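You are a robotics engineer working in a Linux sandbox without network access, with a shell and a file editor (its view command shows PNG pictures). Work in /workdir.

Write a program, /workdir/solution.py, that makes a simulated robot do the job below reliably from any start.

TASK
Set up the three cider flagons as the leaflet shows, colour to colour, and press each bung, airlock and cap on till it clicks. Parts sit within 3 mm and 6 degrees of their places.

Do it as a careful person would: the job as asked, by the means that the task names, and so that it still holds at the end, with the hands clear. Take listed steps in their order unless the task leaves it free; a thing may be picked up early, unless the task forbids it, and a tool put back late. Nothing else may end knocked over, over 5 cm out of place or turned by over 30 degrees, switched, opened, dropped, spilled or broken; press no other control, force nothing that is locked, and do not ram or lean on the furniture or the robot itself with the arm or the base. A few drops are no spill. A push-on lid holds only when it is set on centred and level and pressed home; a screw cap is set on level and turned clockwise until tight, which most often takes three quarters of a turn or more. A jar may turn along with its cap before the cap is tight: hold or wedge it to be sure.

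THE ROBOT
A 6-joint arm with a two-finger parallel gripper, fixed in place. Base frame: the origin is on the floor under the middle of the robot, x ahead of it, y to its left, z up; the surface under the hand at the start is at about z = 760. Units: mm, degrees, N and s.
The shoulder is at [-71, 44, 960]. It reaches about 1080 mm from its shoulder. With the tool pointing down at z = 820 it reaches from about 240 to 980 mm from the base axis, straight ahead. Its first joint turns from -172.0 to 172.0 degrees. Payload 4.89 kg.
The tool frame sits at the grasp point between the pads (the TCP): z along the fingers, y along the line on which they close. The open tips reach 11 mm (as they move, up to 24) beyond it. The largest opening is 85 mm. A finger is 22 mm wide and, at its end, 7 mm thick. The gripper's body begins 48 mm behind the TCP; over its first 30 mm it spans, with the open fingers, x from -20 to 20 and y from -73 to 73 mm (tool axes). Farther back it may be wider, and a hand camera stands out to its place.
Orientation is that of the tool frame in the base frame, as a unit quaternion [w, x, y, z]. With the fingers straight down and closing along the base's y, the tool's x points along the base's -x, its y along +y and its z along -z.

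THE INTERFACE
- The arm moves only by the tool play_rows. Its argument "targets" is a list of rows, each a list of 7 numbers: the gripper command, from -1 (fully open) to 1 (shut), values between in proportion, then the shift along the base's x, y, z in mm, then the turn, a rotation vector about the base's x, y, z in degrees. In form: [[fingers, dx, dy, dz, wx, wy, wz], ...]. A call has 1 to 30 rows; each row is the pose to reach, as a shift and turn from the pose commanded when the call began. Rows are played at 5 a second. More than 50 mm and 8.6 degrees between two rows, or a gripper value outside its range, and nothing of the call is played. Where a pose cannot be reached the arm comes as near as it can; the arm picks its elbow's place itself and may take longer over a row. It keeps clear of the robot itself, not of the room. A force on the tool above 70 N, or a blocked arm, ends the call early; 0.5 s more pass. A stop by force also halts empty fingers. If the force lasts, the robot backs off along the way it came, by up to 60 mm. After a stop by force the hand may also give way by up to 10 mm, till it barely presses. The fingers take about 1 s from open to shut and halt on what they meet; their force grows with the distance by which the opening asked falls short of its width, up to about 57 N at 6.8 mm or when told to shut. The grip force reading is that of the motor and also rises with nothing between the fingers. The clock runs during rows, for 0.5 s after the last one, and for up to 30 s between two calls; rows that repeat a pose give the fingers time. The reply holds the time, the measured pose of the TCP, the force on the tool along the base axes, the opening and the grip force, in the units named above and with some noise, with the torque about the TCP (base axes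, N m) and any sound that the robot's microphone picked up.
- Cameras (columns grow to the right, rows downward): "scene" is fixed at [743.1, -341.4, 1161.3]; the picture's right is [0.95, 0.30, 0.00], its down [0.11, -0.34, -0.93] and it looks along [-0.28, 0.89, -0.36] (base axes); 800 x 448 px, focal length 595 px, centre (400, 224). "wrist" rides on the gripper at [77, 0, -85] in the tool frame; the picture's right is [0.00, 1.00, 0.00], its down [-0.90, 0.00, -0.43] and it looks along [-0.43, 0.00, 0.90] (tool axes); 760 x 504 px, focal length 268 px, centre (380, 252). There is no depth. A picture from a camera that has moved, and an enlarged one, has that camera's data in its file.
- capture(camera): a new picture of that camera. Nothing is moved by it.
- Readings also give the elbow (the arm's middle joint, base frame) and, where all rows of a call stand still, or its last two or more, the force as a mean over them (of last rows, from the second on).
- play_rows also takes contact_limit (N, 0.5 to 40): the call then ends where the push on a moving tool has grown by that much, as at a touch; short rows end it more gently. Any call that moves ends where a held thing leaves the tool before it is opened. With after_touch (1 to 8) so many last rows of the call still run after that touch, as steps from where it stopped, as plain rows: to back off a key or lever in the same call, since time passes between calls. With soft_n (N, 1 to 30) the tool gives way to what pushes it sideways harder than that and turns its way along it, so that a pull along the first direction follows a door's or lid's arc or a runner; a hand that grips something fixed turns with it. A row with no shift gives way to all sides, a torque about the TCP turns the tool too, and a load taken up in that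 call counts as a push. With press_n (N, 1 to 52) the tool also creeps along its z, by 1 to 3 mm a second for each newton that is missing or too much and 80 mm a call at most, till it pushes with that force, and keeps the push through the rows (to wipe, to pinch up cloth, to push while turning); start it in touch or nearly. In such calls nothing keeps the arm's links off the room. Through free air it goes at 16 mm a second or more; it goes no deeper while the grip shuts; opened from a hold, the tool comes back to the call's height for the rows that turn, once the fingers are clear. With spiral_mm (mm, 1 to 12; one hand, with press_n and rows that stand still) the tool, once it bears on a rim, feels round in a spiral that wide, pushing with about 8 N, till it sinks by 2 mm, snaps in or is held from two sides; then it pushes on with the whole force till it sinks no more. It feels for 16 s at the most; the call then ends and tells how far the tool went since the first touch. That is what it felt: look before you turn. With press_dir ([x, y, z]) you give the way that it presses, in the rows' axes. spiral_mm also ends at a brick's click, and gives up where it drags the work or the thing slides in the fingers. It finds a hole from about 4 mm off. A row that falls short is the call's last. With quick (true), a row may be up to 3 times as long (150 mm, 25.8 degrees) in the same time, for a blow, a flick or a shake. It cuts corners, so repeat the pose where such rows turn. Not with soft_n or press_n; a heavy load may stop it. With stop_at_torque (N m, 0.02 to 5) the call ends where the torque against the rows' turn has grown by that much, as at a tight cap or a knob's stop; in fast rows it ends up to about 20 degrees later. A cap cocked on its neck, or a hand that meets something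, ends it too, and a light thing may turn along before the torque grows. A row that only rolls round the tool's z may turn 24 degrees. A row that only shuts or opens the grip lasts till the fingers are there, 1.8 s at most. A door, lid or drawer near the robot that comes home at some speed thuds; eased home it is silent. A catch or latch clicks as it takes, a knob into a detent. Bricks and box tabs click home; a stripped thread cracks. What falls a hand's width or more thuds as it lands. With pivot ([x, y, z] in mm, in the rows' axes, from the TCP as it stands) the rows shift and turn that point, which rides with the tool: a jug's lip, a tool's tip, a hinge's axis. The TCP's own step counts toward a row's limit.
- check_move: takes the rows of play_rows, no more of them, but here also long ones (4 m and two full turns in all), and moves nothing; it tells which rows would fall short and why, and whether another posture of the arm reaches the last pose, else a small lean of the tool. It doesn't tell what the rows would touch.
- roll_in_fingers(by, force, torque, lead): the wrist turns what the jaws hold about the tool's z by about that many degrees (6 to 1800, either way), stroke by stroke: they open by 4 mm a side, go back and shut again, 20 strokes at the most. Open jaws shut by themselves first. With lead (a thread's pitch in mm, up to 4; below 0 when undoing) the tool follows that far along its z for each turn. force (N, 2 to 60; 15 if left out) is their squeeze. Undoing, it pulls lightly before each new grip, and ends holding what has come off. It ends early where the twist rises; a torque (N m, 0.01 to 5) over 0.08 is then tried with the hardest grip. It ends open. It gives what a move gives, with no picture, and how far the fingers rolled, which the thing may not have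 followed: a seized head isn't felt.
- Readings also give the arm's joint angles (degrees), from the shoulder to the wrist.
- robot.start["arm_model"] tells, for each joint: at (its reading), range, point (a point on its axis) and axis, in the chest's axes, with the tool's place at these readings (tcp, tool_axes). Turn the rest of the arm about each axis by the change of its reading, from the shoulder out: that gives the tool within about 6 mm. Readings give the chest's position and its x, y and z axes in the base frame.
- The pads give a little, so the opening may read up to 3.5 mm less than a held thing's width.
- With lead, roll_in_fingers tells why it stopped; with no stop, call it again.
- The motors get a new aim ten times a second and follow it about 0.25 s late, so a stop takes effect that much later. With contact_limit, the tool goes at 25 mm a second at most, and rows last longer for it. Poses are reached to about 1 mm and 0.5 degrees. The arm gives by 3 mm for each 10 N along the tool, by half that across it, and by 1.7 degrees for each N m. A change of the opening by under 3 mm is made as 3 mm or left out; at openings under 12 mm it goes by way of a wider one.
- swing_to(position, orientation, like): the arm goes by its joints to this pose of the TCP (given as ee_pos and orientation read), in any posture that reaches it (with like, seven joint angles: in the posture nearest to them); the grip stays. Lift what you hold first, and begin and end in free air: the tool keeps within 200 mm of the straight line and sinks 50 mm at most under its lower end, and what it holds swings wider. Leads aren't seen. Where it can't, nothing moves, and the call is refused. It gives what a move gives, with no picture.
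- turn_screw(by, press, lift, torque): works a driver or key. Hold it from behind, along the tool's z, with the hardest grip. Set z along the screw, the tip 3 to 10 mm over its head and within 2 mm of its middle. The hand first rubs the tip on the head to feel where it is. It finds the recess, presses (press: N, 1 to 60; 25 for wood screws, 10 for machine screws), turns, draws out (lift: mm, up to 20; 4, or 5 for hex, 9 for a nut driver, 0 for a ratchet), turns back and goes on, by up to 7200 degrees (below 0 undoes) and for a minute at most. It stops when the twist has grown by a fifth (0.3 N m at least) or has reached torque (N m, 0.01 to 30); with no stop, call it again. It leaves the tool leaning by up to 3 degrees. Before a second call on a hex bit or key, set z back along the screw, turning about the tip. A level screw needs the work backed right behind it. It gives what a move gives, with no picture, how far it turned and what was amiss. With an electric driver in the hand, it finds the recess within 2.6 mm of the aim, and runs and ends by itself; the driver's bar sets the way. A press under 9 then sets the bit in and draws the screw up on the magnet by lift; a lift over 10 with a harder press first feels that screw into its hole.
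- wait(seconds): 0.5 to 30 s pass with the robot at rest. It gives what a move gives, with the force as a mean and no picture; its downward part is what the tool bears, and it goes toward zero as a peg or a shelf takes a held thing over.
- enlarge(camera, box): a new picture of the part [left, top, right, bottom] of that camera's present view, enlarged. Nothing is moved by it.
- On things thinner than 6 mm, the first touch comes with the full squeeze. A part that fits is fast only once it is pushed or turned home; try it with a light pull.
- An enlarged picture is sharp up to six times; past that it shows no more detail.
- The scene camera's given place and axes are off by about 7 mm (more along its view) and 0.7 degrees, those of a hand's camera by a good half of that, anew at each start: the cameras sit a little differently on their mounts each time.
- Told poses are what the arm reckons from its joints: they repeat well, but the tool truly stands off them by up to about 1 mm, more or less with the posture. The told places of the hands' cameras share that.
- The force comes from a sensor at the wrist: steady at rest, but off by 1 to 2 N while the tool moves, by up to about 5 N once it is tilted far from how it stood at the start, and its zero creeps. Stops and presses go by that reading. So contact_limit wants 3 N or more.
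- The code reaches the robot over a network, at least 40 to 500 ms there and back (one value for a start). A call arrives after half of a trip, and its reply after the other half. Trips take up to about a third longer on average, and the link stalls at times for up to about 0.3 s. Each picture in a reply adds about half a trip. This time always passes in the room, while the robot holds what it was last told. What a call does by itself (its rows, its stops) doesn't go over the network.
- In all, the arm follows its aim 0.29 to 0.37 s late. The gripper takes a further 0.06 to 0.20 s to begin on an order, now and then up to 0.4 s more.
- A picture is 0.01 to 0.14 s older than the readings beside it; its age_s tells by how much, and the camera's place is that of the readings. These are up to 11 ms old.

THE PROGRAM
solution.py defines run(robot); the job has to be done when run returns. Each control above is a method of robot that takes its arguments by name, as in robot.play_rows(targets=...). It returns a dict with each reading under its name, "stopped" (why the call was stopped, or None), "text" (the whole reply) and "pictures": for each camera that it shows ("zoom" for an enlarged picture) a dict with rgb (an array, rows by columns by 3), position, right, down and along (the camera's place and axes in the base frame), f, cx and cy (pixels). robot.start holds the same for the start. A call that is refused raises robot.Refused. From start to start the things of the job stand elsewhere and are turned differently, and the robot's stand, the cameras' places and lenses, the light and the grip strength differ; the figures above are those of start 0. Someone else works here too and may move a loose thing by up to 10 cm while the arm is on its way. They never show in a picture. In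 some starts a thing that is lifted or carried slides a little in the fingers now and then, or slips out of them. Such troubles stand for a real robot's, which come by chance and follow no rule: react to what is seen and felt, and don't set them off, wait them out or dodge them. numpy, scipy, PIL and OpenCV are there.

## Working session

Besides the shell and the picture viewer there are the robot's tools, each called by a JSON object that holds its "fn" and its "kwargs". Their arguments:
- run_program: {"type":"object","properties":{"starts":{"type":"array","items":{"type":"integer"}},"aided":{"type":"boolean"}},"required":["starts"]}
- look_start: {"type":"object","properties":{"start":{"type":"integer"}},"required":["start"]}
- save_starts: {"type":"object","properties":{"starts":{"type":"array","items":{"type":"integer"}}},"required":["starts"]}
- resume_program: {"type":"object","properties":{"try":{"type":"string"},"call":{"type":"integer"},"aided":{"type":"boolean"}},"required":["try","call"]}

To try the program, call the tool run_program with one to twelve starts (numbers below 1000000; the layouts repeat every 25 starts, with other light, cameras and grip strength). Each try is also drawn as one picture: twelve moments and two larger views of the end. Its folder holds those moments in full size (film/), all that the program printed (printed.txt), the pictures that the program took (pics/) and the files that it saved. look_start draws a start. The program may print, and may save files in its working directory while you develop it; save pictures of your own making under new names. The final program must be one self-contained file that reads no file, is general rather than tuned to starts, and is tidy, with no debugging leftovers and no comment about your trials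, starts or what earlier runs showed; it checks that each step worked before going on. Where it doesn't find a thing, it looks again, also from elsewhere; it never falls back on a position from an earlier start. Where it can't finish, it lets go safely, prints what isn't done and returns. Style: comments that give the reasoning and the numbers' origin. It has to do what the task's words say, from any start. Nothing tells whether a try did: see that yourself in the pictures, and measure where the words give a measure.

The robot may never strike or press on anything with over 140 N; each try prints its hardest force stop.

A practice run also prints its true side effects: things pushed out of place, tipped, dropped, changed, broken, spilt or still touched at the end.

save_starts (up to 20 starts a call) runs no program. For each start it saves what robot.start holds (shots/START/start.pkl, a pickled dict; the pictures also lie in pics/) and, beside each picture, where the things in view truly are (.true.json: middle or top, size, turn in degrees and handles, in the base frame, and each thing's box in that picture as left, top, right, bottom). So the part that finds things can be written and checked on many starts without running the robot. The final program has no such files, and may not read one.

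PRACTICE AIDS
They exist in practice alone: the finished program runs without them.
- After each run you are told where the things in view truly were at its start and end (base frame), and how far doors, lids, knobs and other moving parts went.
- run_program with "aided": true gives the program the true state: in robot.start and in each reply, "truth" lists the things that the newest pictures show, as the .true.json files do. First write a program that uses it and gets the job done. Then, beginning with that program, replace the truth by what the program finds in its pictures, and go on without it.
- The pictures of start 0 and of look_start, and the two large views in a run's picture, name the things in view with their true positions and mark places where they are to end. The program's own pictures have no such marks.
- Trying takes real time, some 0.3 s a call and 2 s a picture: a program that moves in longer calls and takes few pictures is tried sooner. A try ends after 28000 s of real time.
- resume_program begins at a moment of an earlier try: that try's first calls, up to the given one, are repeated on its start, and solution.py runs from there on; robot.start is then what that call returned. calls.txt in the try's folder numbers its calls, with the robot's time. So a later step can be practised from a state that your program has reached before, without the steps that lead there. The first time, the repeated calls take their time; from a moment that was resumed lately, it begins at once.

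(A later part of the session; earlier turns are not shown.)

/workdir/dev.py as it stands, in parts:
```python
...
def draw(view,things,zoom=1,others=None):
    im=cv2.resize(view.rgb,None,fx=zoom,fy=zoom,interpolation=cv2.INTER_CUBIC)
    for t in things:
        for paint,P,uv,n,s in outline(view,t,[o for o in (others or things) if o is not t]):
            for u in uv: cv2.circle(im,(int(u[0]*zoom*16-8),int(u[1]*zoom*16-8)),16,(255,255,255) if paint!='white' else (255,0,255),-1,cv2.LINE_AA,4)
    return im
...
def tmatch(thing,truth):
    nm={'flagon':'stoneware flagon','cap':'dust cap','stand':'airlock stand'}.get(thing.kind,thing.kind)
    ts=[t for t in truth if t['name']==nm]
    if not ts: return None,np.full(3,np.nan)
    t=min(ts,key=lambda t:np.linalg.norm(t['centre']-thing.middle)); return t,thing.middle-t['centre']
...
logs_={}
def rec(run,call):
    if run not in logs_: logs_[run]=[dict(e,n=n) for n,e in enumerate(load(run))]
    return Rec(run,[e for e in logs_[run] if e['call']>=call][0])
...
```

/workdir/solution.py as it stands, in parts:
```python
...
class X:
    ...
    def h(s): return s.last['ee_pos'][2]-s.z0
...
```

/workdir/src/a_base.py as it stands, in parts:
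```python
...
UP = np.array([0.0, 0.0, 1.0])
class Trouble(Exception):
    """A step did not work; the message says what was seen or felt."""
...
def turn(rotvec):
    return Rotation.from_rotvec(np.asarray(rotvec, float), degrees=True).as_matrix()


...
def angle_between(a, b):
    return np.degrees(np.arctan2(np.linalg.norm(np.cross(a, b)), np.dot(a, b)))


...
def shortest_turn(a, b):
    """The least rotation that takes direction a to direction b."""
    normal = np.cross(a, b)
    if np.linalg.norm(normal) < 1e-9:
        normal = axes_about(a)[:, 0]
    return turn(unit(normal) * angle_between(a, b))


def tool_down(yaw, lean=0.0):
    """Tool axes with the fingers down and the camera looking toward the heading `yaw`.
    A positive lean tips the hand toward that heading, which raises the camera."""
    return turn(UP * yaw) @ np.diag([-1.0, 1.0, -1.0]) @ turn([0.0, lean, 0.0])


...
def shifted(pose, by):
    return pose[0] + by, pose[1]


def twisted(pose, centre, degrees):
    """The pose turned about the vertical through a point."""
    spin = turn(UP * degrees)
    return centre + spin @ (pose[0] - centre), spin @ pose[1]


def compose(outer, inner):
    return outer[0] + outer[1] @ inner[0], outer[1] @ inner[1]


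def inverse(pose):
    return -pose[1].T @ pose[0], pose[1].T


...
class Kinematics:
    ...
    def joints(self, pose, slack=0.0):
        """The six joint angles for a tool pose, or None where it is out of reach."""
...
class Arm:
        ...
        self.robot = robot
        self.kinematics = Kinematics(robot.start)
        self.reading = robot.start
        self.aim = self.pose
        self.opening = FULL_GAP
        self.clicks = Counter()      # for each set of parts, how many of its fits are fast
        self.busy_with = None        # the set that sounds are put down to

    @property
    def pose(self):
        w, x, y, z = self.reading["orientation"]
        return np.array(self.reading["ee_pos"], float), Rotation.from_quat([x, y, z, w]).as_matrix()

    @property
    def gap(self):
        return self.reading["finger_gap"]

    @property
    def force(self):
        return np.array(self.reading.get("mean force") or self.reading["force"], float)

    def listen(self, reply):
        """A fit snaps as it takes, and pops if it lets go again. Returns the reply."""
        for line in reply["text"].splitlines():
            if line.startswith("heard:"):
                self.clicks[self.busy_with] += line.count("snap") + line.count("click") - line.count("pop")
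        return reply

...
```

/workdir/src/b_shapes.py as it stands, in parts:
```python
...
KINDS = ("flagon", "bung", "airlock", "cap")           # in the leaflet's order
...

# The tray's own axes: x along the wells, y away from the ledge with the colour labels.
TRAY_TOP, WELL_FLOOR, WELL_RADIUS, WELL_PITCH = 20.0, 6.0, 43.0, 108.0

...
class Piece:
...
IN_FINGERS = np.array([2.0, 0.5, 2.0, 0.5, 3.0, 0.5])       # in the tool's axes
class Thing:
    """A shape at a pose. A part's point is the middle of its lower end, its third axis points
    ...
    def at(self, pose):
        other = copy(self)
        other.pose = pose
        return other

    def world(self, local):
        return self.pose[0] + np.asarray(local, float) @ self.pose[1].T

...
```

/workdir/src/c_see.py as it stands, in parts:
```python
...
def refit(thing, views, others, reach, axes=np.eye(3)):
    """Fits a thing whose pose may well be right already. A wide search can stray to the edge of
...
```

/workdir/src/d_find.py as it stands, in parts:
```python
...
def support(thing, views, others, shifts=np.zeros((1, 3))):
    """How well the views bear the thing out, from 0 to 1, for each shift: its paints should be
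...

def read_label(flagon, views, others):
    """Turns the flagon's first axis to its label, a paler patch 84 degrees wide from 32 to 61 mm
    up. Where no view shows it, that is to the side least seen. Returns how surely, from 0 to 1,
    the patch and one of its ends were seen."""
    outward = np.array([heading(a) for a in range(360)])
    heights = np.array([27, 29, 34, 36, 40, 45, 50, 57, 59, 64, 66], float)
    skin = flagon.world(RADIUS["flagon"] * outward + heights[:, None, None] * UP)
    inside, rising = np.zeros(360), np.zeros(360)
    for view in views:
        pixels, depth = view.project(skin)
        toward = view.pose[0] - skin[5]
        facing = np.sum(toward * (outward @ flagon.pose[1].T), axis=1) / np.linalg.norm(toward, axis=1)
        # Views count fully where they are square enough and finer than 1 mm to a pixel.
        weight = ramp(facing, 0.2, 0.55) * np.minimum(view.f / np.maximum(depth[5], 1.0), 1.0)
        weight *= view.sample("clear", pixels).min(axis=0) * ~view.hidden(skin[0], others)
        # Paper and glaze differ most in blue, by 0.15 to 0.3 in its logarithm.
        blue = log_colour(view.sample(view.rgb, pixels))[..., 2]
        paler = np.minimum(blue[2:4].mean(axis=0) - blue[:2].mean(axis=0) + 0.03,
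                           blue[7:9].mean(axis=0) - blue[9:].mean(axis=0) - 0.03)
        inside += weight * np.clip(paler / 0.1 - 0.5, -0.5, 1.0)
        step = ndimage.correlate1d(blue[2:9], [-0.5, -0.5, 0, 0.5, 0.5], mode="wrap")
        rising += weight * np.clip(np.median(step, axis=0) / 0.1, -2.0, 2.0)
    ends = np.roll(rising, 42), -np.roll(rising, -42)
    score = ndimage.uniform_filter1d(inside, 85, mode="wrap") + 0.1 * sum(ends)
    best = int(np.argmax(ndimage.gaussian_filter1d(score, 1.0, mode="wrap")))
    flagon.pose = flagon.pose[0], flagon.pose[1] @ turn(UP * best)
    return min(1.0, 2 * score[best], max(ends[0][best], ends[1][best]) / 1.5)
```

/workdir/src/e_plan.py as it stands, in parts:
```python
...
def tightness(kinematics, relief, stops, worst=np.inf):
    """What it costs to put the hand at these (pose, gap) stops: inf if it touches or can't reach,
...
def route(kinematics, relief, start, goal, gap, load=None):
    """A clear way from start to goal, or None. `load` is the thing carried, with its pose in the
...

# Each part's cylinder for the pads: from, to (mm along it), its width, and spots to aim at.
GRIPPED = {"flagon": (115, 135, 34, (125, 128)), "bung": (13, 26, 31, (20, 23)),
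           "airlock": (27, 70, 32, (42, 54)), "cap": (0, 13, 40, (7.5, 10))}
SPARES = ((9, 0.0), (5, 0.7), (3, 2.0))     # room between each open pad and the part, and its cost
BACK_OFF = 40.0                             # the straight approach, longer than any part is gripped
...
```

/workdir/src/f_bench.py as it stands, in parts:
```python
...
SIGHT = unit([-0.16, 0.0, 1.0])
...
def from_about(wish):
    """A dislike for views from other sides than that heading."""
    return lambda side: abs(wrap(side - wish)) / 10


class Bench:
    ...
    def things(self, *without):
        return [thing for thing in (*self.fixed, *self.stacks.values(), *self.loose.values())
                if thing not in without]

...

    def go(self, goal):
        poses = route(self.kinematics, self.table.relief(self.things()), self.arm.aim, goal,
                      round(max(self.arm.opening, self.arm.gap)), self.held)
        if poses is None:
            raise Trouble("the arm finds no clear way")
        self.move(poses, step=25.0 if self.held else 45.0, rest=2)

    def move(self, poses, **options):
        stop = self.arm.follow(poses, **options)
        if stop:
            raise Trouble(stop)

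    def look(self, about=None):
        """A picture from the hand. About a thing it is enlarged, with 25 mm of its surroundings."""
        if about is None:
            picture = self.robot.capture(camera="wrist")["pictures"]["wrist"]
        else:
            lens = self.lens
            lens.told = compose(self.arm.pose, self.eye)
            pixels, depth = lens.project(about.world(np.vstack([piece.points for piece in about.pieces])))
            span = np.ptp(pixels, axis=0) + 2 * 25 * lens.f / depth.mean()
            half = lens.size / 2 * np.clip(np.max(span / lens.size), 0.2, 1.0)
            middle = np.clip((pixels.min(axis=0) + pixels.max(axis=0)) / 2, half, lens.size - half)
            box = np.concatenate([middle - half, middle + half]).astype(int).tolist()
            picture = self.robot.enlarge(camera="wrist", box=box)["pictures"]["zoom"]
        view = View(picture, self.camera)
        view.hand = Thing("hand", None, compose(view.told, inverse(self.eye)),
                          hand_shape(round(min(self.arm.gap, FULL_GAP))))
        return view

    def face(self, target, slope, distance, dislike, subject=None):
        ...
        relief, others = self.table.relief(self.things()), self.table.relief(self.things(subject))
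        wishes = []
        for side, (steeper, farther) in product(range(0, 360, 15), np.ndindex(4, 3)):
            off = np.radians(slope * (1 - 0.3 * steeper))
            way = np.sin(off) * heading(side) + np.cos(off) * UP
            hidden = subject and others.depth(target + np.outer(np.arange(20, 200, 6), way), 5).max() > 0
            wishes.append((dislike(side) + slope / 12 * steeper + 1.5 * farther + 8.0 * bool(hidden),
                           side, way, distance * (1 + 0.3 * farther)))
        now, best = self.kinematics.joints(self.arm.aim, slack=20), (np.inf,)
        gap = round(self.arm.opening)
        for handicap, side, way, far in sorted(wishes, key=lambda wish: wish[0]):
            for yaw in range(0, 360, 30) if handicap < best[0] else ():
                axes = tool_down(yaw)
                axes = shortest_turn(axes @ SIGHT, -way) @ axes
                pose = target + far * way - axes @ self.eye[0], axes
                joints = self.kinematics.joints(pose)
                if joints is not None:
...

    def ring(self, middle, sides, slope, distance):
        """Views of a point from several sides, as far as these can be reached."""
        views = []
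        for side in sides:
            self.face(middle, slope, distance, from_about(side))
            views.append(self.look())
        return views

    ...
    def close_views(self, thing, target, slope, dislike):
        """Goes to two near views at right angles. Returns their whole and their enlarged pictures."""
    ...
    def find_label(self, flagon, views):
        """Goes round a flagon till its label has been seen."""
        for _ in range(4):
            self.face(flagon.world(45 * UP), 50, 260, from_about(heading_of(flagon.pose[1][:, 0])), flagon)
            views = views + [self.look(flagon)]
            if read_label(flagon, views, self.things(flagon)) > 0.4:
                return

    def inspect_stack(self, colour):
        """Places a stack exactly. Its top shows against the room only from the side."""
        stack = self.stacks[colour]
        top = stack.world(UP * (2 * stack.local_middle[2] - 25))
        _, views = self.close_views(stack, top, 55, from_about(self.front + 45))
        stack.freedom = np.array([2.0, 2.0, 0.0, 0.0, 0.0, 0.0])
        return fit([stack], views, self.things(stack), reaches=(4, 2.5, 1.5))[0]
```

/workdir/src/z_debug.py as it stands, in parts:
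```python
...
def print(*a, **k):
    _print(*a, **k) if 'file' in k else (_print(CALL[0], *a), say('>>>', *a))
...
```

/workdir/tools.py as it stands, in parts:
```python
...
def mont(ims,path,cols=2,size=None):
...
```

```bash
cd /workdir && python - <<'E'
def sub(path, old, new):
    s=open(path).read(); assert s.count(old)==1, (path, old[:40], s.count(old)); open(path,'w').write(s.replace(old,new))
def between(path, a, b, new):
    s=open(path).read(); i=s.index(a); j=s.index(b,i) if b else len(s); open(path,'w').write(s[:i]+new+s[j:])
f='src/f_bench.py'
between(f,'    def go(self, goal):','    def move(self','''    def go(self, *goals):
        """Goes to the first of the poses to which there is a clear way, and returns its number."""
        relief, gap = self.table.relief(self.things()), round(max(self.arm.opening, self.arm.gap))
        for number, goal in enumerate(goals):
            poses = route(self.kinematics, relief, self.arm.aim, goal, gap, self.held)
            if poses:
                self.move(poses, step=25.0 if self.held else 45.0, rest=2)
                return number
        raise Trouble("the arm finds no clear way")

''')
sub(f,'''            picture = self.robot.capture(camera="wrist")["pictures"]["wrist"]''','''            picture = self.arm.listen(self.robot.capture(camera="wrist"))["pictures"]["wrist"]''')
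sub(f,'''            picture = self.robot.enlarge(camera="wrist", box=box)["pictures"]["zoom"]''','''            picture = self.arm.listen(self.robot.enlarge(camera="wrist", box=box))["pictures"]["zoom"]''')
between(f,'        now, best = self.kinematics.joints(self.arm.aim, slack=20), (np.inf,)','    def ring(','''        gap, found = round(self.arm.opening), []
        for handicap, side, way, far in sorted(wishes, key=lambda wish: wish[0]):
            if len(found) > 3 and handicap > found[3][0]:
                break
            turns = [shortest_turn(tool_down(yaw) @ SIGHT, -way) @ tool_down(yaw) for yaw in range(0, 360, 30)]
            poses = [(target + far * way - axes @ self.eye[0], axes) for axes in turns]
            for effort, pose in sorted(zip(map(self.effort, poses), poses), key=lambda pair: pair[0]):
                # 20 mm more room below than a grasp asks for.
                stops = [(shifted(pose, -20 * UP), gap), (pose, gap)]
                if effort < np.inf and (cost := tightness(self.kinematics, relief, stops, 0.0)) < np.inf:
                    found = sorted([*found, (handicap + effort + cost, side, pose)], key=lambda f: f[0])
                    break
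        return found[self.go(*(pose for _, _, pose in found[:6]))][1]

    def effort(self, pose):
        """The quarter turns that the busiest joint makes on the way to a pose; inf if out of reach."""
        now, then = self.kinematics.joints(self.arm.aim, slack=np.inf), self.kinematics.joints(pose)
        return np.inf if then is None else 0.0 if now is None else np.abs(then - now).max() / 90

''')
between(f,'    def inspect_stack(',None,'''    def inspect_stack(self, colour):
        """Places a stack and its label exactly. Its top shows against the room only from the side."""
        stack = self.stacks[colour]
        top, others = stack.world(UP * (2 * stack.local_middle[2] - 25)), self.things(stack)
        _, views = self.close_views(stack, top, 55, from_about(self.front + 45))
        stack.freedom = np.array([2.0, 2.0, 0.0, 0.0, 0.0, 0.0])
        fit([stack], views, others, reaches=(4, 2.5, 1.5))
        if support(stack, views, others)[0] < 0.3:
            del self.stacks[colour]
            self.home -= {(colour, kind) for kind in KINDS}
            raise Trouble(f"the {stack} is not in its well")
        if read_label(stack, views, others) < 0.9:
            self.find_label(stack, views)
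        return stack

    def look_at_held(self):
        """Measures how the part sits in the fingers, where it may have slid or swivelled."""
        if not self.arm.grips:
            raise Trouble(f"the {self.held} has slipped out of the fingers")
        view = self.look(self.held.at(compose(self.arm.pose, self.held.pose)))
        part = fit_in_fingers(self.held.at(compose(view.hand.pose, self.held.pose)), view, self.things())
        self.held.pose = compose(inverse(view.hand.pose), part.pose)
''')
sub('src/a_base.py','''    @property
    def force(self):''','''    @property
    def grips(self):
        return self.gap > self.opening + 1.2

    @property
    def force(self):''')
s=open('src/e_plan.py').read()
i=s.index("# Each part's cylinder for the pads"); j=s.index('SPARES = ')
gr=s[i:j]; open('src/e_plan.py','w').write(s[:i]+s[j:])
sub('src/b_shapes.py','''# The tray's own axes''',gr+'''
# The tray's own axes''')
sub('src/d_find.py','''def read_label(''','''def fit_in_fingers(part, view, others):
    """The held part as the view shows it. It can only slide and swivel in the plane of the pads."""
    axes, pinch = view.hand.pose[1], part.world(UP * np.mean(GRIPPED[part.kind][:2]))
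    near = part.at(part.pose)
    near.freedom = IN_FINGERS
    found = [(refit(near, [view], others, 6, axes), near)]
    if found[0][0] < 0.6:                              # in its place, even a squashed bung matches more
        shifts = np.array(list(product(range(-18, 19, 3), [0], (-3, 0, 3)))) @ axes.T
        guesses = []
        for swivel, slide in product(range(-90, 91, 10), (-9, 0, 9, 18)):
            guess = part.at(shifted(twisted(part.pose, pinch, swivel, axes[:, 1]), slide * axes[:, 2]))
            scores = support(guess, [view], others, shifts)
            guesses.append((scores.max(), shifted(guess.pose, shifts[scores.argmax()])))
        for _, pose in sorted(guesses, key=lambda guess: -guess[0])[:4]:
            far = part.at(pose)
            far.freedom = IN_FINGERS * [3, 1, 3, 1, 3, 1]
            found.append((refit(far, [view], others, 5, axes) - 0.15, far))
    return max(found, key=lambda pair: pair[0])[1]


def read_label(''')
sub('src/a_base.py','''def twisted(pose, centre, degrees):
    """The pose turned about the vertical through a point."""
    spin = turn(UP * degrees)''','''def twisted(pose, centre, degrees, axis=UP):
    """The pose turned about an axis through a point."""
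    spin = turn(axis * degrees)''')
E
cat > t11.py <<'E'
from dev import *
rng=np.random.default_rng(0)
ims=[]
for c in (71,74):
    r=rec('015_start6',c); t0=time.time()
    p=fit_in_fingers(r.held.at(compose(r.view.hand.pose,r.held.pose)),r.view,r.things)
    t,e=tmatch(p,r.truth); print(c,e,angle_between(p.axis,UP),t['tilt'],time.time()-t0)
for run in ('015_start0','015_start6','015_start16'):
    rec(run,0)
    for e in logs_[run]:
        if e['held'] and e['zoom'] and e['about'][0]==e['held'][0] and rng.random()<.45:
            r=rec(run,e['call']); h=r.view.hand.pose
            p0=fit_in_fingers(r.held.at(compose(h,r.held.pose)),r.view,r.things)
            sw,dx,dz=rng.uniform(-50,50),rng.uniform(-8,8),rng.uniform(-15,3)
            if p0.kind=='flagon': sw/=4
            q=p0.at(shifted(twisted(p0.pose,p0.world(UP*np.mean(GRIPPED[p0.kind][:2])),sw,h[1][:,1]),h[1]@[dx,0,dz]))
            p=fit_in_fingers(q,r.view,r.things)
            print(run,e['call'],p.kind,'%.0f %.0f %.0f'%(sw,dx,dz),'->',(p.middle-p0.middle)@h[1],'%.1f'%angle_between(p.axis,p0.axis))
E
python t11.py
```

```text
71 [-0.74 -0.02  1.5 ] 136.52546485725185 136 0.5433924198150635
74 [-0.51  0.55  1.52] 137.54881261150123 138 0.500199556350708
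015_start0 48 airlock -46 -8 -0 -> [-0.12 -0.01  0.22] 0.4
015_start0 173 flagon 9 -7 -2 -> [0.54 0.06 1.15] 2.4
015_start0 177 flagon 9 1 -10 -> [ 1.58 -0.15 -1.65] 1.6
015_start0 205 bung -47 -6 -3 -> [-6.12 -0.01 -0.69] 47.5
015_start0 270 bung 50 8 -3 -> [  2.95   0.01 -10.42] 38.5
015_start0 292 bung -36 4 -6 -> [-1.37  0.17 -4.71] 37.1
015_start0 300 bung -1 6 2 -> [ 0.4  -0.01 -0.49] 0.3
015_start0 305 bung 7 -3 -4 -> [ 0.55 -0.02 -0.89] 4.6
015_start0 316 bung -11 6 -11 -> [-0.11 -0.    0.16] 0.2
015_start0 345 bung 33 5 -11 -> [ 4.44  0.13 -8.07] 124.8
015_start0 401 bung -16 -6 -7 -> [-1.39 -0.16 -0.87] 21.8
015_start0 444 airlock -45 -2 -11 -> [-0.09  0.01  0.16] 0.2
015_start0 489 airlock 8 -3 -3 -> [ 0.1  -0.01  0.09] 1.2
015_start0 493 airlock 44 -2 -13 -> [-0.13  0.02  0.32] 0.6
015_start0 578 cap 45 -0 -7 -> [-0.9  -0.08  1.72] 4.6
015_start6 117 flagon 6 3 2 -> [1.41 0.05 2.64] 5.5
015_start6 120 flagon 6 7 2 -> [0.04 0.   0.22] 0.3
015_start6 145 flagon 9 8 2 -> [0.04 0.05 0.33] 0.5
015_start6 147 flagon 12 6 -0 -> [0.07 0.01 0.23] 0.4
015_start6 180 flagon 8 7 -10 -> [-0.43  0.03  0.3 ] 1.0
015_start6 238 flagon 11 -7 -2 -> [1.36 0.02 0.82] 7.7
015_start6 266 flagon 5 -8 -1 -> [ 0.11 -0.04  0.51] 0.9
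015_start6 334 flagon 9 -7 -9 -> [ 1.    0.01 -0.66] 2.2
015_start6 336 flagon 12 1 -10 -> [0.26 0.01 0.07] 0.8
015_start6 361 flagon 10 -4 -13 -> [-0.01  0.01 -0.17] 0.2
015_start6 364 flagon 2 1 -0 -> [0.36 0.04 0.01] 0.9
015_start6 388 flagon -2 5 -4 -> [-0.02 -0.01 -1.03] 1.3
015_start6 422 bung 5 2 0 -> [-0.29  0.   -0.07] 4.9
015_start6 480 bung -9 7 -14 -> [ 0.82  0.01 -6.14] 33.0
015_start6 538 bung 33 -8 -8 -> [ 0.98  0.02 -6.58] 33.1
015_start6 541 bung 15 -4 -2 -> [-0.66  0.07 -1.09] 15.9
015_start6 601 airlock 36 -7 -8 -> [-0.17 -0.04  0.23] 0.1
015_start6 647 airlock -1 8 -1 -> [ 0.67  0.02 -1.02] 1.1
015_start6 650 airlock -23 6 1 -> [-0.92  0.1   0.96] 21.1
015_start6 697 airlock 49 -3 -12 -> [-0.09 -0.    0.14] 0.2
015_start6 860 cap -36 3 -2 -> [-1.08  0.04  2.01] 5.1
015_start16 41 airlock -10 7 -5 -> [ 0.58 -0.02 -0.77] 0.0
015_start16 64 cap 3 0 -13 -> [ 4.55  0.06 -7.99] 7.4
015_start16 94 flagon 7 8 -4 -> [0.15 0.01 0.89] 1.2
015_start16 129 flagon -8 3 -11 -> [-2.57 -0.01 -9.92] 12.2
015_start16 167 flagon -0 4 -12 -> [ 0.09 -0.07 -7.59] 7.7
015_start16 203 flagon -11 4 -13 -> [-3.64  0.03 -0.93] 13.8
015_start16 206 flagon 9 -0 1 -> [-0.41  0.01  0.12] 1.1
015_start16 299 bung -43 -7 1 -> [-7.69  0.05  1.3 ] 44.1
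015_start16 355 bung 17 -3 -2 -> [  7.67   0.13 -16.24] 62.4
015_start16 494 airlock 8 -5 -0 -> [ 0.01  0.03 -0.06] 0.4
015_start16 560 airlock 46 5 -6 -> [12.57 -0.08  3.  ] 44.4
015_start16 665 cap 33 -2 -9 -> [-1.   -0.02  1.83] 2.5
```

```bash
cd /workdir && python - <<'E'
from dev import *
ims=[]
for run,c in (('015_start0',205),('015_start0',270),('015_start0',300),('015_start6',480),('015_start16',299),('015_start16',355),('015_start16',129),('015_start16',203),('015_start16',560)):
    r=rec(run,c); h=r.view.hand.pose
    p=fit_in_fingers(r.held.at(compose(h,r.held.pose)),r.view,r.things)
    im=draw(r.view,[p],1,r.things); cv2.putText(im,'%d gap %.0f'%(c,r.e['gap']),(5,25),0,.8,(255,255,255),2); ims.append(im)
mont(ims,'v/a.png',3,.62)
E
```

```text
(no output)
```

View /workdir/v/a.png

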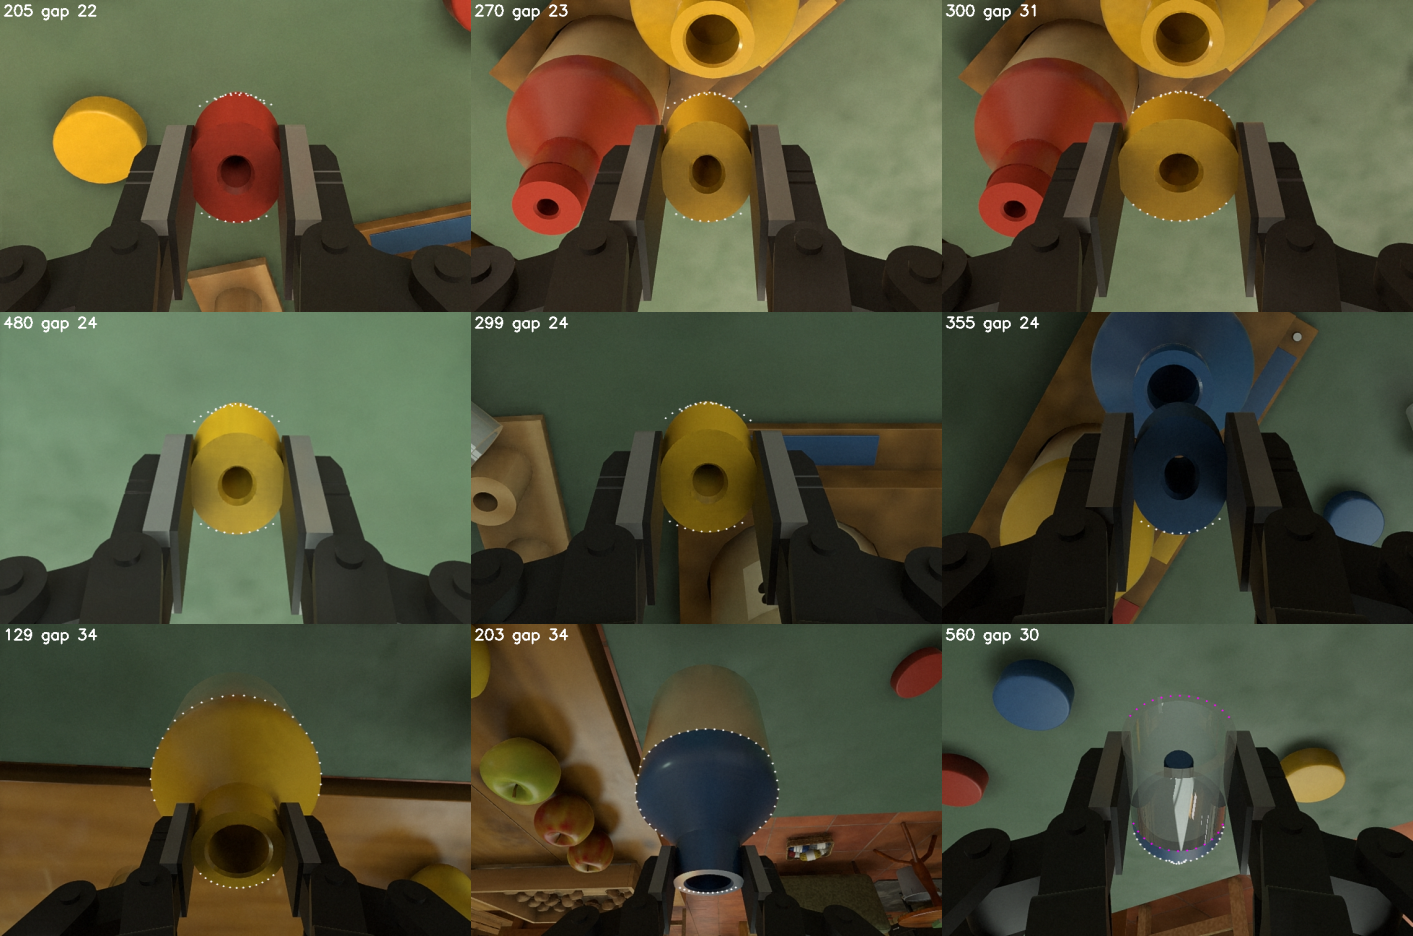

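```bash
cd /workdir && python - <<'E'
def between(path, a, b, new):
    s=open(path).read(); i=s.index(a); j=s.index(b,i) if b else len(s); open(path,'w').write(s[:i]+new+s[j:])
between('src/d_find.py','def fit_in_fingers(','def read_label(','''def fit_in_fingers(part, view, gap, others):
    """The held part's pose in the view. It can only slide and swivel in the plane of the pads."""
    axes, pinch = view.hand.pose[1], part.world(UP * np.mean(GRIPPED[part.kind][:2]))
    across = axes[:, 1] @ part.pose[1]
    squash = np.outer(across, across) * (part.kind == "bung") * max(0.0, 1 - (gap + 1) / GRIPPED["bung"][2])
    near = Thing(part.kind, part.colour, part.pose,
                 [Piece(piece.paint, piece.points - piece.points @ squash) for piece in part.pieces])
    near.freedom = IN_FINGERS
    shifts = np.array(list(product(range(-18, 19, 3), [0], (-3, 0, 3)))) @ axes.T
    guesses = []
    for swivel, slide in product(range(-90, 91, 10), (-9, 0, 9, 18)):
        guess = near.at(shifted(twisted(part.pose, pinch, swivel, axes[:, 1]), slide * axes[:, 2]))
        scores = support(guess, [view], others, shifts) - abs(swivel) / 900 - abs(slide) / 400
        guesses.append((scores.max(), guess.at(shifted(guess.pose, shifts[scores.argmax()]))))
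    found = [(refit(near, [view], others, 6, axes), near)]
    # Little of a held part's outline shows, so a far pose has to match clearly better.
    for _, far in sorted(guesses, key=lambda guess: -guess[0])[:4]:
        far.freedom = IN_FINGERS * [3, 1, 3, 1, 3, 1]
        found.append((refit(far, [view], others, 5, axes) - 0.12, far))
    return max(found, key=lambda pair: pair[0])[1].pose


''')
s=open('src/f_bench.py').read()
s=s.replace('''        part = fit_in_fingers(self.held.at(compose(view.hand.pose, self.held.pose)), view, self.things())
        self.held.pose = compose(inverse(view.hand.pose), part.pose)''','''        part = self.held.at(compose(view.hand.pose, self.held.pose))
        self.held.pose = compose(inverse(view.hand.pose), fit_in_fingers(part, view, self.arm.gap, self.things()))''')
open('src/f_bench.py','w').write(s)
E
cat > t11.py <<'E'
from dev import *
import dev
rng=np.random.default_rng(0)
M=[]
_r=dev.refit
def rf(*a,**k):
    m=_r(*a,**k); M.append(m); return m
dev.refit=rf
for run in ('015_start0','015_start6','015_start16','015_start3'):
    rec(run,0)
    for e in logs_[run]:
        if e['held'] and e['zoom'] and e['about'][0]==e['held'][0]:
            r=rec(run,e['call']); h=r.view.hand.pose; M.clear()
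            pri=r.held.at(compose(h,r.held.pose))
            p0=pri.at(fit_in_fingers(pri,r.view,e['gap'],r.things)); m0=np.array(M); M.clear()
            sw,dx,dz=rng.uniform(-50,50),rng.uniform(-8,8),rng.uniform(-15,3)
            if p0.kind=='flagon': sw/=4
            q=p0.at(shifted(twisted(p0.pose,p0.world(UP*np.mean(GRIPPED[p0.kind][:2])),sw,h[1][:,1]),h[1]@[dx,0,dz]))
            p=q.at(fit_in_fingers(q,r.view,e['gap'],r.things))
            bad=np.linalg.norm(p.middle-p0.middle)>3 or angle_between(p.axis,p0.axis)>8
            if bad or p0.kind=='bung' or m0[0]<m0[1:].max()-.08:
              print(run[9:],e['call'],p.kind,'m %.2f/%.2f'%(m0[0],m0[1:].max()),'err',tmatch(p0,r.truth)[1].round(1),'| %.0f %.0f %.0f'%(sw,dx,dz),'->',((p.middle-p0.middle)@h[1]).round(0),'%.0f'%angle_between(p.axis,p0.axis),'m %.2f/%.2f'%(M[0],max(M[1:])),'BAD'*int(bad))
E
python t11.py
```

```text
0 205 bung m 0.89/0.89 err [-0.1 -0.7  1.4] | 19 -2 -13 -> [ 0. -0. -1.] 0 m 0.33/0.89 
0 208 bung m 0.86/0.89 err [ 0.5 -0.   0.4] | 22 0 -9 -> [ 1. -0. -1.] 2 m 0.50/0.89 
0 265 bung m 0.89/0.89 err [-0.3  0.1  1. ] | -1 6 2 -> [ 1. -0. -1.] 1 m 0.89/0.89 
0 270 bung m 0.89/0.89 err [ 0.1  0.  -0.2] | -14 1 -9 -> [ 1. -0. -1.] 1 m 0.42/0.89 
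0 276 bung m 0.90/0.90 err [0.5 0.3 0.9] | 9 -3 -8 -> [ 1. -0. -1.] 1 m 0.68/0.91 
0 284 bung m 0.90/0.91 err [ 0.3 -0.1  1. ] | 39 -4 -4 -> [ 0. -0. -0.] 1 m 0.45/0.90 
0 292 bung m 0.90/0.90 err [0.7 0.3 1.1] | -42 5 -1 -> [-2.  0. -4.] 40 m 0.84/0.90 BAD
0 300 bung m 0.90/0.91 err [ 0.5 -0.3  1.5] | -26 6 -14 -> [ 0. -0. -0.] 1 m 0.43/0.90 
0 305 bung m 0.90/0.90 err [0.8 0.3 1. ] | -16 -6 -7 -> [-1. -0. -1.] 18 m 0.87/0.90 BAD
0 316 bung m 0.90/0.90 err [0.2 0.6 1.6] | 30 -4 -14 -> [ 0.  0. -0.] 0 m 0.48/0.90 
0 340 bung m 0.89/0.89 err [-0.3 -0.1  0.9] | -10 -5 -13 -> [-0. -0.  0.] 0 m 0.00/0.89 
0 345 bung m 0.89/0.89 err [-0.1  0.2  0.1] | 8 -3 -3 -> [-0. -0. -0.] 7 m 0.83/0.89 
0 398 bung m 0.89/0.89 err [ 0.7 -0.1  0.2] | -30 7 -8 -> [ 0. -0. -0.] 0 m 0.44/0.89 
0 401 bung m 0.89/0.89 err [ 0.8 -0.3  0.3] | -39 2 2 -> [-3.  0. -2.] 38 m 0.85/0.89 BAD
0 440 airlock m 0.93/0.93 err [-0.5  0.7  0.2] | -6 7 -6 -> [ 2.  0. -4.] 5 m 0.85/0.93 BAD
0 625 cap m 0.88/0.89 err [ 0.3 -0.4  1.1] | -35 8 1 -> [-1.  0.  4.] 28 m 0.73/0.86 BAD
6 71 airlock m 0.29/0.96 err [-0.7 -0.   1.5] | -47 4 -15 -> [-0.  0.  0.] 0 m 0.28/0.96 
6 74 airlock m 0.31/0.80 err [-0.5  0.6  1.5] | 26 0 2 -> [-0.  0.  0.] 0 m 0.42/0.80 
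6 418 bung m 0.89/0.89 err [-1.   1.3  1.4] | 49 -3 -12 -> [ 0.  0. -1.] 1 m 0.36/0.89 
6 422 bung m 0.89/0.89 err [-0.3  0.1  1.6] | 38 5 -3 -> [ 0.  0. -0.] 1 m 0.46/0.89 
6 480 bung m 0.90/0.90 err [0.2 0.6 1.8] | 46 7 -2 -> [-0.  0.  0.] 1 m 0.10/0.90 
6 485 bung m 0.82/0.84 err [-0.9  0.3  1.5] | 36 -4 -12 -> [ 0. -0. -1.] 4 m 0.46/0.86 
6 538 bung m 0.90/0.90 err [-0.7 -0.6  1.8] | 17 3 -12 -> [ 0.  0. -1.] 2 m 0.53/0.90 
6 541 bung m 0.88/0.88 err [0.1 1.7 1.9] | -10 7 -5 -> [ 1. -0. -2.] 4 m 0.52/0.90 
6 810 cap m 0.67/0.67 err [-0.7  0.4  1. ] | -43 -7 1 -> [-2. -0.  3.] 43 m 0.67/0.67 BAD
6 857 cap m 0.69/0.71 err [-0.7  0.9  1.1] | 13 -0 -12 -> [ 5.  0. -8.] 13 m 0.58/0.69 BAD
16 241 bung m 0.89/0.91 err [ 1.7 -0.3  0.8] | 24 6 -12 -> [ 1.  0. -2.] 2 m 0.56/0.89 
16 244 bung m 0.89/0.91 err [-1.2 -0.5  1.8] | 20 5 3 -> [ 1.  0. -2.] 2 m 0.54/0.91 
16 299 bung m 0.89/0.90 err [-0.6  0.7  1.4] | 34 -1 3 -> [ 0.  0. -1.] 2 m 0.42/0.90 
16 302 bung m 0.84/0.87 err [-0.   0.   0.4] | 47 0 -1 -> [ 0.  0. -0.] 3 m 0.38/0.89 
16 352 bung m 0.87/0.90 err [0.6 0.  0.2] | 41 -0 1 -> [ 2.  0. -1.] 13 m 0.47/0.90 BAD
16 355 bung m 0.71/0.86 err [ 5.9  4.2 -0.2] | 20 -3 -1 -> [-0.  0.  0.] 1 m 0.68/0.86 
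16 563 airlock m 0.44/0.46 err [ 0.   0.9 -0.2] | -15 -5 -8 -> [ -7.  -0. -34.] 89 m 0.03/0.41 BAD
16 662 cap m 0.87/0.88 err [0.2 0.2 1.2] | -31 6 -5 -> [-1.  0.  3.] 4 m 0.44/0.88 BAD
16 711 cap m 0.85/0.86 err [-0.1  0.6 -0. ] | 17 -2 -9 -> [-1.  0. -0.] 8 m 0.58/0.86 BAD
3 176 bung m 0.90/0.90 err [-0.1  0.8  0.3] | -11 8 2 -> [-0.  0. -0.] 9 m 0.87/0.90 BAD
3 180 bung m 0.90/0.90 err [-0.1  0.9 -0.4] | -35 1 -2 -> [-2.  0. -3.] 35 m 0.81/0.90 BAD
3 188 bung m 0.90/0.90 err [-0.2  1.3 -0.4] | -36 -3 -2 -> [-3.  0. -2.] 38 m 0.88/0.90 BAD
3 246 bung m 0.89/0.89 err [0.1 0.4 0.7] | 40 -3 -11 -> [ 0.  0. -1.] 0 m 0.52/0.89 
3 249 bung m 0.89/0.90 err [0.3 1.  0.1] | 32 1 -6 -> [ 1.  0. -1.] 2 m 0.53/0.89 
3 307 bung m 0.90/0.90 err [0.1 0.9 0.5] | -24 -7 -15 -> [-0.  0. -0.] 1 m 0.00/0.90 
3 312 bung m 0.90/0.90 err [-0.7  1.3 -0.4] | 8 -5 3 -> [-1. -0.  1.] 7 m 0.79/0.90 
3 317 bung m 0.88/0.91 err [ 0.2  1.3 -0.2] | -39 -1 -8 -> [-2.  0. -5.] 42 m 0.88/0.91 BAD
3 324 bung m 0.90/0.91 err [0.3 1.3 0.2] | -27 4 -3 -> [-0.  0. -3.] 27 m 0.88/0.91 BAD
3 332 bung m 0.86/0.91 err [-0.3  0.7  0.1] | 23 -7 -9 -> [ 0. -0. -0.] 1 m 0.47/0.91 
3 340 bung m 0.91/0.91 err [0.1 0.8 0.8] | 2 -1 -14 -> [-0. -0.  0.] 1 m 0.56/0.91 
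3 348 bung m 0.91/0.91 err [0.4 0.7 0.2] | -31 7 -12 -> [-2.  0. -2.] 31 m 0.42/0.88 BAD
3 360 bung m 0.91/0.90 err [-0.1  1.   0.3] | 35 5 -8 -> [-0. -0. -0.] 5 m 0.54/0.90 
```

```bash
cd /workdir && ls -la src && cat build.sh && cat src/a_base.py
```

```text
total 120
drwxr-xr-x  2 agent agent  4096 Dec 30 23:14 .
drwxr-xr-x 10 agent agent  4096 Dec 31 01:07 ..
-rw-r--r--  1 agent agent 10887 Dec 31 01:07 a_base.py
-rw-r--r--  1 agent agent  7594 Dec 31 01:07 b_shapes.py
-rw-r--r--  1 agent agent 13960 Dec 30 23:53 c_see.py
-rw-r--r--  1 agent agent 16104 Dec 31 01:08 d_find.py
-rw-r--r--  1 agent agent 15990 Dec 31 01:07 e_plan.py
-rw-r--r--  1 agent agent 14659 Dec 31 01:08 f_bench.py
-rw-r--r--  1 agent agent 18904 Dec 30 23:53 g_job.py
-rw-r--r--  1 agent agent  5003 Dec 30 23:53 z_debug.py
#!/bin/bash
cd /workdir; cat src/[a-h]_*.py > solution.py; [ "$1" = dev ] && cat src/z_debug.py >> solution.py; python -m py_compile solution.py; wc -l solution.py
from collections import Counter
from copy import copy
from functools import cache
from itertools import combinations, islice, pairwise, permutations, product, takewhile
from typing import NamedTuple

import cv2
import numpy as np
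from scipy import ndimage
from scipy.spatial import ConvexHull
from scipy.spatial.transform import Rotation

# ------------------------------------------------------------------------------------------
# Small geometry. Lengths are mm, angles degrees, forces N. A pose is a pair (point, axes).
# ------------------------------------------------------------------------------------------

UP = np.array([0.0, 0.0, 1.0])


class Trouble(Exception):
    """A step did not work; the message says what was seen or felt."""


def unit(v):
    return np.asarray(v, float) / np.linalg.norm(v)


def turn(rotvec):
    return Rotation.from_rotvec(np.asarray(rotvec, float), degrees=True).as_matrix()


def rotvec(matrix):
    return Rotation.from_matrix(matrix).as_rotvec(degrees=True)


def heading(degrees):
    return np.array([np.cos(np.radians(degrees)), np.sin(np.radians(degrees)), 0.0])


def heading_of(v):
    return np.degrees(np.arctan2(v[1], v[0]))


def wrap(degrees):
    return (degrees + 180.0) % 360.0 - 180.0


def angle_between(a, b):
    return np.degrees(np.arctan2(np.linalg.norm(np.cross(a, b)), np.dot(a, b)))


def axes_about(axis):
    """Right-handed axes (as columns) whose third is the given direction."""
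    first = unit(np.cross(axis, UP if abs(axis[2]) < 0.9 else [0.0, 1.0, 0.0]))
    return np.column_stack([first, np.cross(axis, first), axis])


def shortest_turn(a, b):
    """The least rotation that takes direction a to direction b."""
    normal = np.cross(a, b)
    if np.linalg.norm(normal) < 1e-9:
        normal = axes_about(a)[:, 0]
    return turn(unit(normal) * angle_between(a, b))


def tool_down(yaw, lean=0.0):
    """Tool axes with the fingers down and the camera looking toward the heading `yaw`.
    A positive lean tips the hand toward that heading, which raises the camera."""
    return turn(UP * yaw) @ np.diag([-1.0, 1.0, -1.0]) @ turn([0.0, lean, 0.0])


def between(a, b, share):
    """The pose that share of the straight way from pose a to pose b."""
    return a[0] + share * (b[0] - a[0]), turn(share * rotvec(b[1] @ a[1].T)) @ a[1]


def shifted(pose, by):
    return pose[0] + by, pose[1]


def twisted(pose, centre, degrees, axis=UP):
    """The pose turned about an axis through a point."""
    spin = turn(axis * degrees)
    return centre + spin @ (pose[0] - centre), spin @ pose[1]


def compose(outer, inner):
    return outer[0] + outer[1] @ inner[0], outer[1] @ inner[1]


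def inverse(pose):
    return -pose[1].T @ pose[0], pose[1].T


# ------------------------------------------------------------------------------------------
# The arm
# ------------------------------------------------------------------------------------------

FULL_GAP = 85.0


def tip_reach(gap):
    """How far the fingertips stand out beyond the TCP: each finger swings on a 57 mm link,
    which gives the 11 mm (open) to 24 mm (nearly shut) of the gripper's description."""
    return 24.4 - 57.0 + np.sqrt(57.0 ** 2 - (gap / 2 - 5.4) ** 2)


class Kinematics:
    """Closed-form kinematics from robot.start["arm_model"], for planning only. All motion stays
    in the posture of the start (elbow up, wrist not flipped), so no singular pose is crossed."""

    def __init__(self, start):
        model = start["arm_model"]
        real = [0, 1, 3, 4, 5, 6]                      # the model's third joint is a dummy
        points = np.array(model["point"])[real] + start["chest position"]
        side = np.array(model["axis"][1])
        in_plane = points - np.outer((points - points[0]) @ side, side)
        self.base = points[0]
        self.upper = np.linalg.norm(in_plane[2] - in_plane[1])
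        self.fore = np.linalg.norm(in_plane[3] - in_plane[2])
        self.side_shoulder, self.side_fore, _, self.side_wrist = (points[1:5] - points[0]) @ side
        along, out = np.array(model["axis"][6]), -np.array(model["axis"][5])
        self.wrist = (points[5] - points[4]) @ out
        self.hand = (np.add(model["tcp"], start["chest position"]) - points[4]) @ along
        self.limits = np.array(model["range"])[real]
        # Stay 4 degrees inside the stops, 12 short of the stretched elbow and 18 from the
        # wrist's singular poses: near these, small steps of the tool need large ones of the joints.
        self.limits += [4.0, -4.0]
        self.limits[2, 0] = max(self.limits[2, 0], 12.0)
        self.limits[4] = [18.0, 162.0]

    def joints(self, pose, slack=0.0):
        """The six joint angles for a tool pose, or None where it is out of reach."""
        point, axes = pose
        along = axes[:, 2]
        centre = point - self.hand * along - self.base
        radius = np.hypot(centre[0], centre[1])
        if radius < self.side_wrist + 60:
            return None
        q1 = wrap(heading_of(centre) - np.degrees(np.arcsin(self.side_wrist / radius)))
        ahead = heading(q1)
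        side = np.array([-ahead[1], ahead[0], 0.0])
        out = np.cross(along, side)
        q5 = np.degrees(np.arctan2(np.linalg.norm(out), along @ side))
        out /= np.linalg.norm(out) + 1e-12
        wrist = centre - self.wrist * out
        r, z = wrist @ ahead, wrist[2]
        cosine = (r * r + z * z - self.upper ** 2 - self.fore ** 2) / (2 * self.upper * self.fore)
        if abs(cosine) > 1:
            return None
        bend = np.arccos(cosine)
        q2 = np.degrees(np.arctan2(r, z) - np.arctan2(self.fore * np.sin(bend),
                                                      self.upper + self.fore * cosine))
        q3 = np.degrees(bend)
        q4 = q2 + q3 + np.degrees(np.arctan2(out[2], out @ ahead))
        q6 = np.degrees(np.arctan2(axes[:, 0] @ np.cross(out, along), -axes[:, 0] @ out))
        q = np.array([q1, q2, q3, q4, q5, q6])
        inside = np.all(q >= self.limits[:, 0] - slack) and np.all(q <= self.limits[:, 1] + slack)
        return q if inside else None

    def _chain(self, q):
        s, c = np.sin(np.radians(q)), np.cos(np.radians(q))
        ahead, side = np.array([c[0], s[0], 0.0]), np.array([-s[0], c[0], 0.0])
        fore, rise = np.radians(q[1] + q[2]), np.radians(q[3] - q[1] - q[2])
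        elbow = self.base + self.upper * (s[1] * ahead + c[1] * UP)
        wrist = elbow + self.fore * (np.sin(fore) * ahead + np.cos(fore) * UP)
        out = np.cos(rise) * ahead + np.sin(rise) * UP
        along = c[4] * side - s[4] * np.cross(out, side)
        centre = wrist + self.side_wrist * side + self.wrist * out
        x = -c[5] * out + s[5] * np.cross(out, along)
        pose = centre + self.hand * along, np.column_stack([x, np.cross(along, x), along])
        return pose, side, elbow, wrist, out, centre

    def pose(self, q):
        return self._chain(q)[0]

    def balls(self, q):
        """The arm behind the gripper as balls (centres, radii), after the housings' outlines."""
        pose, side, elbow, wrist, out, centre = self._chain(q)
        along, bend = pose[1][:, 2], wrist + self.side_wrist * side
        links = [(self.base + self.side_shoulder * side, elbow + self.side_shoulder * side, 62, 7),
                 (elbow - 10 * side, elbow + (self.side_shoulder + 25) * side, 68, 4),
                 (elbow + self.side_fore * side, wrist + self.side_fore * side, 48, 10),
                 (wrist - 25 * side, bend, 50, 5),
                 (bend - 30 * out, centre, 50, 5),
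                 (centre - 30 * along, centre + 80 * along, 48, 5)]
        centres = np.vstack([np.linspace(a, b, n) for a, b, _, n in links])
        return centres, np.concatenate([np.full(n, float(r)) for _, _, r, n in links])


class Arm:
    """Absolute moves on top of play_rows, which counts from the pose last commanded."""

    def __init__(self, robot):
        self.robot = robot
        self.kinematics = Kinematics(robot.start)
        self.reading = robot.start
        self.aim = self.pose
        self.opening = FULL_GAP
        self.clicks = Counter()      # for each set of parts, how many of its fits are fast
        self.busy_with = None        # the set that sounds are put down to

    @property
    def pose(self):
        w, x, y, z = self.reading["orientation"]
        return np.array(self.reading["ee_pos"], float), Rotation.from_quat([x, y, z, w]).as_matrix()

    @property
    def gap(self):
        return self.reading["finger_gap"]

    @property
    def grips(self):
        return self.gap > self.opening + 1.2

    @property
    def force(self):
        return np.array(self.reading.get("mean force") or self.reading["force"], float)

    def listen(self, reply):
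        """A fit snaps as it takes, and pops if it lets go again. Returns the reply."""
        for line in reply["text"].splitlines():
            if line.startswith("heard:"):
                self.clicks[self.busy_with] += line.count("snap") + line.count("click") - line.count("pop")
        return reply

    def follow(self, poses, step=45.0, rest=0, **options):
        """Goes straight from pose to pose, `step` mm and 8 degrees a row at most, and stands
        still for `rest` rows. Returns why it was stopped, or None."""
        rows, last = [], self.aim
        for pose in poses:
            count = int(np.ceil(max(np.linalg.norm(pose[0] - last[0]) / step,
                                    np.linalg.norm(rotvec(pose[1] @ last[1].T)) / 8.0, 1e-6)))
            rows += [between(last, pose, (i + 1) / count) for i in range(count)]
            last = pose
        rows += [last] * rest
        fingers = float(np.clip(1 - 2 * self.opening / FULL_GAP, -1, 1))
        while rows:
            # 20 rows keep a call's turn under 180 degrees; the still rows stay with the last call.
            count = 20 if len(rows) > 20 + rest else len(rows)
            part, rows = rows[:count], rows[count:]
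            targets = [[fingers, *(p - self.aim[0]).tolist(), *rotvec(r @ self.aim[1].T).tolist()]
                       for p, r in part]
            self.reading = self.listen(self.robot.play_rows(targets=targets, **options))
            if self.reading["stopped"]:
                self.aim = self.pose                   # a stop makes the pose reached the aim
                return self.reading["stopped"]
            self.aim = part[-1]
        return None

    def rest(self, rows=3):
        return self.follow([], rest=rows)

    def open_to(self, opening):
        self.opening = float(np.clip(opening, 0, FULL_GAP))
        self.rest(3)

    def home_in(self, pose):
        """Takes out what the arm misses its aim by, beyond the half millimetre of its own friction."""
        miss = pose[0] - self.pose[0]
        if np.linalg.norm(miss[:2]) > 0.6:
            self.follow([shifted(self.aim, 0.7 * miss)], rest=1)
```

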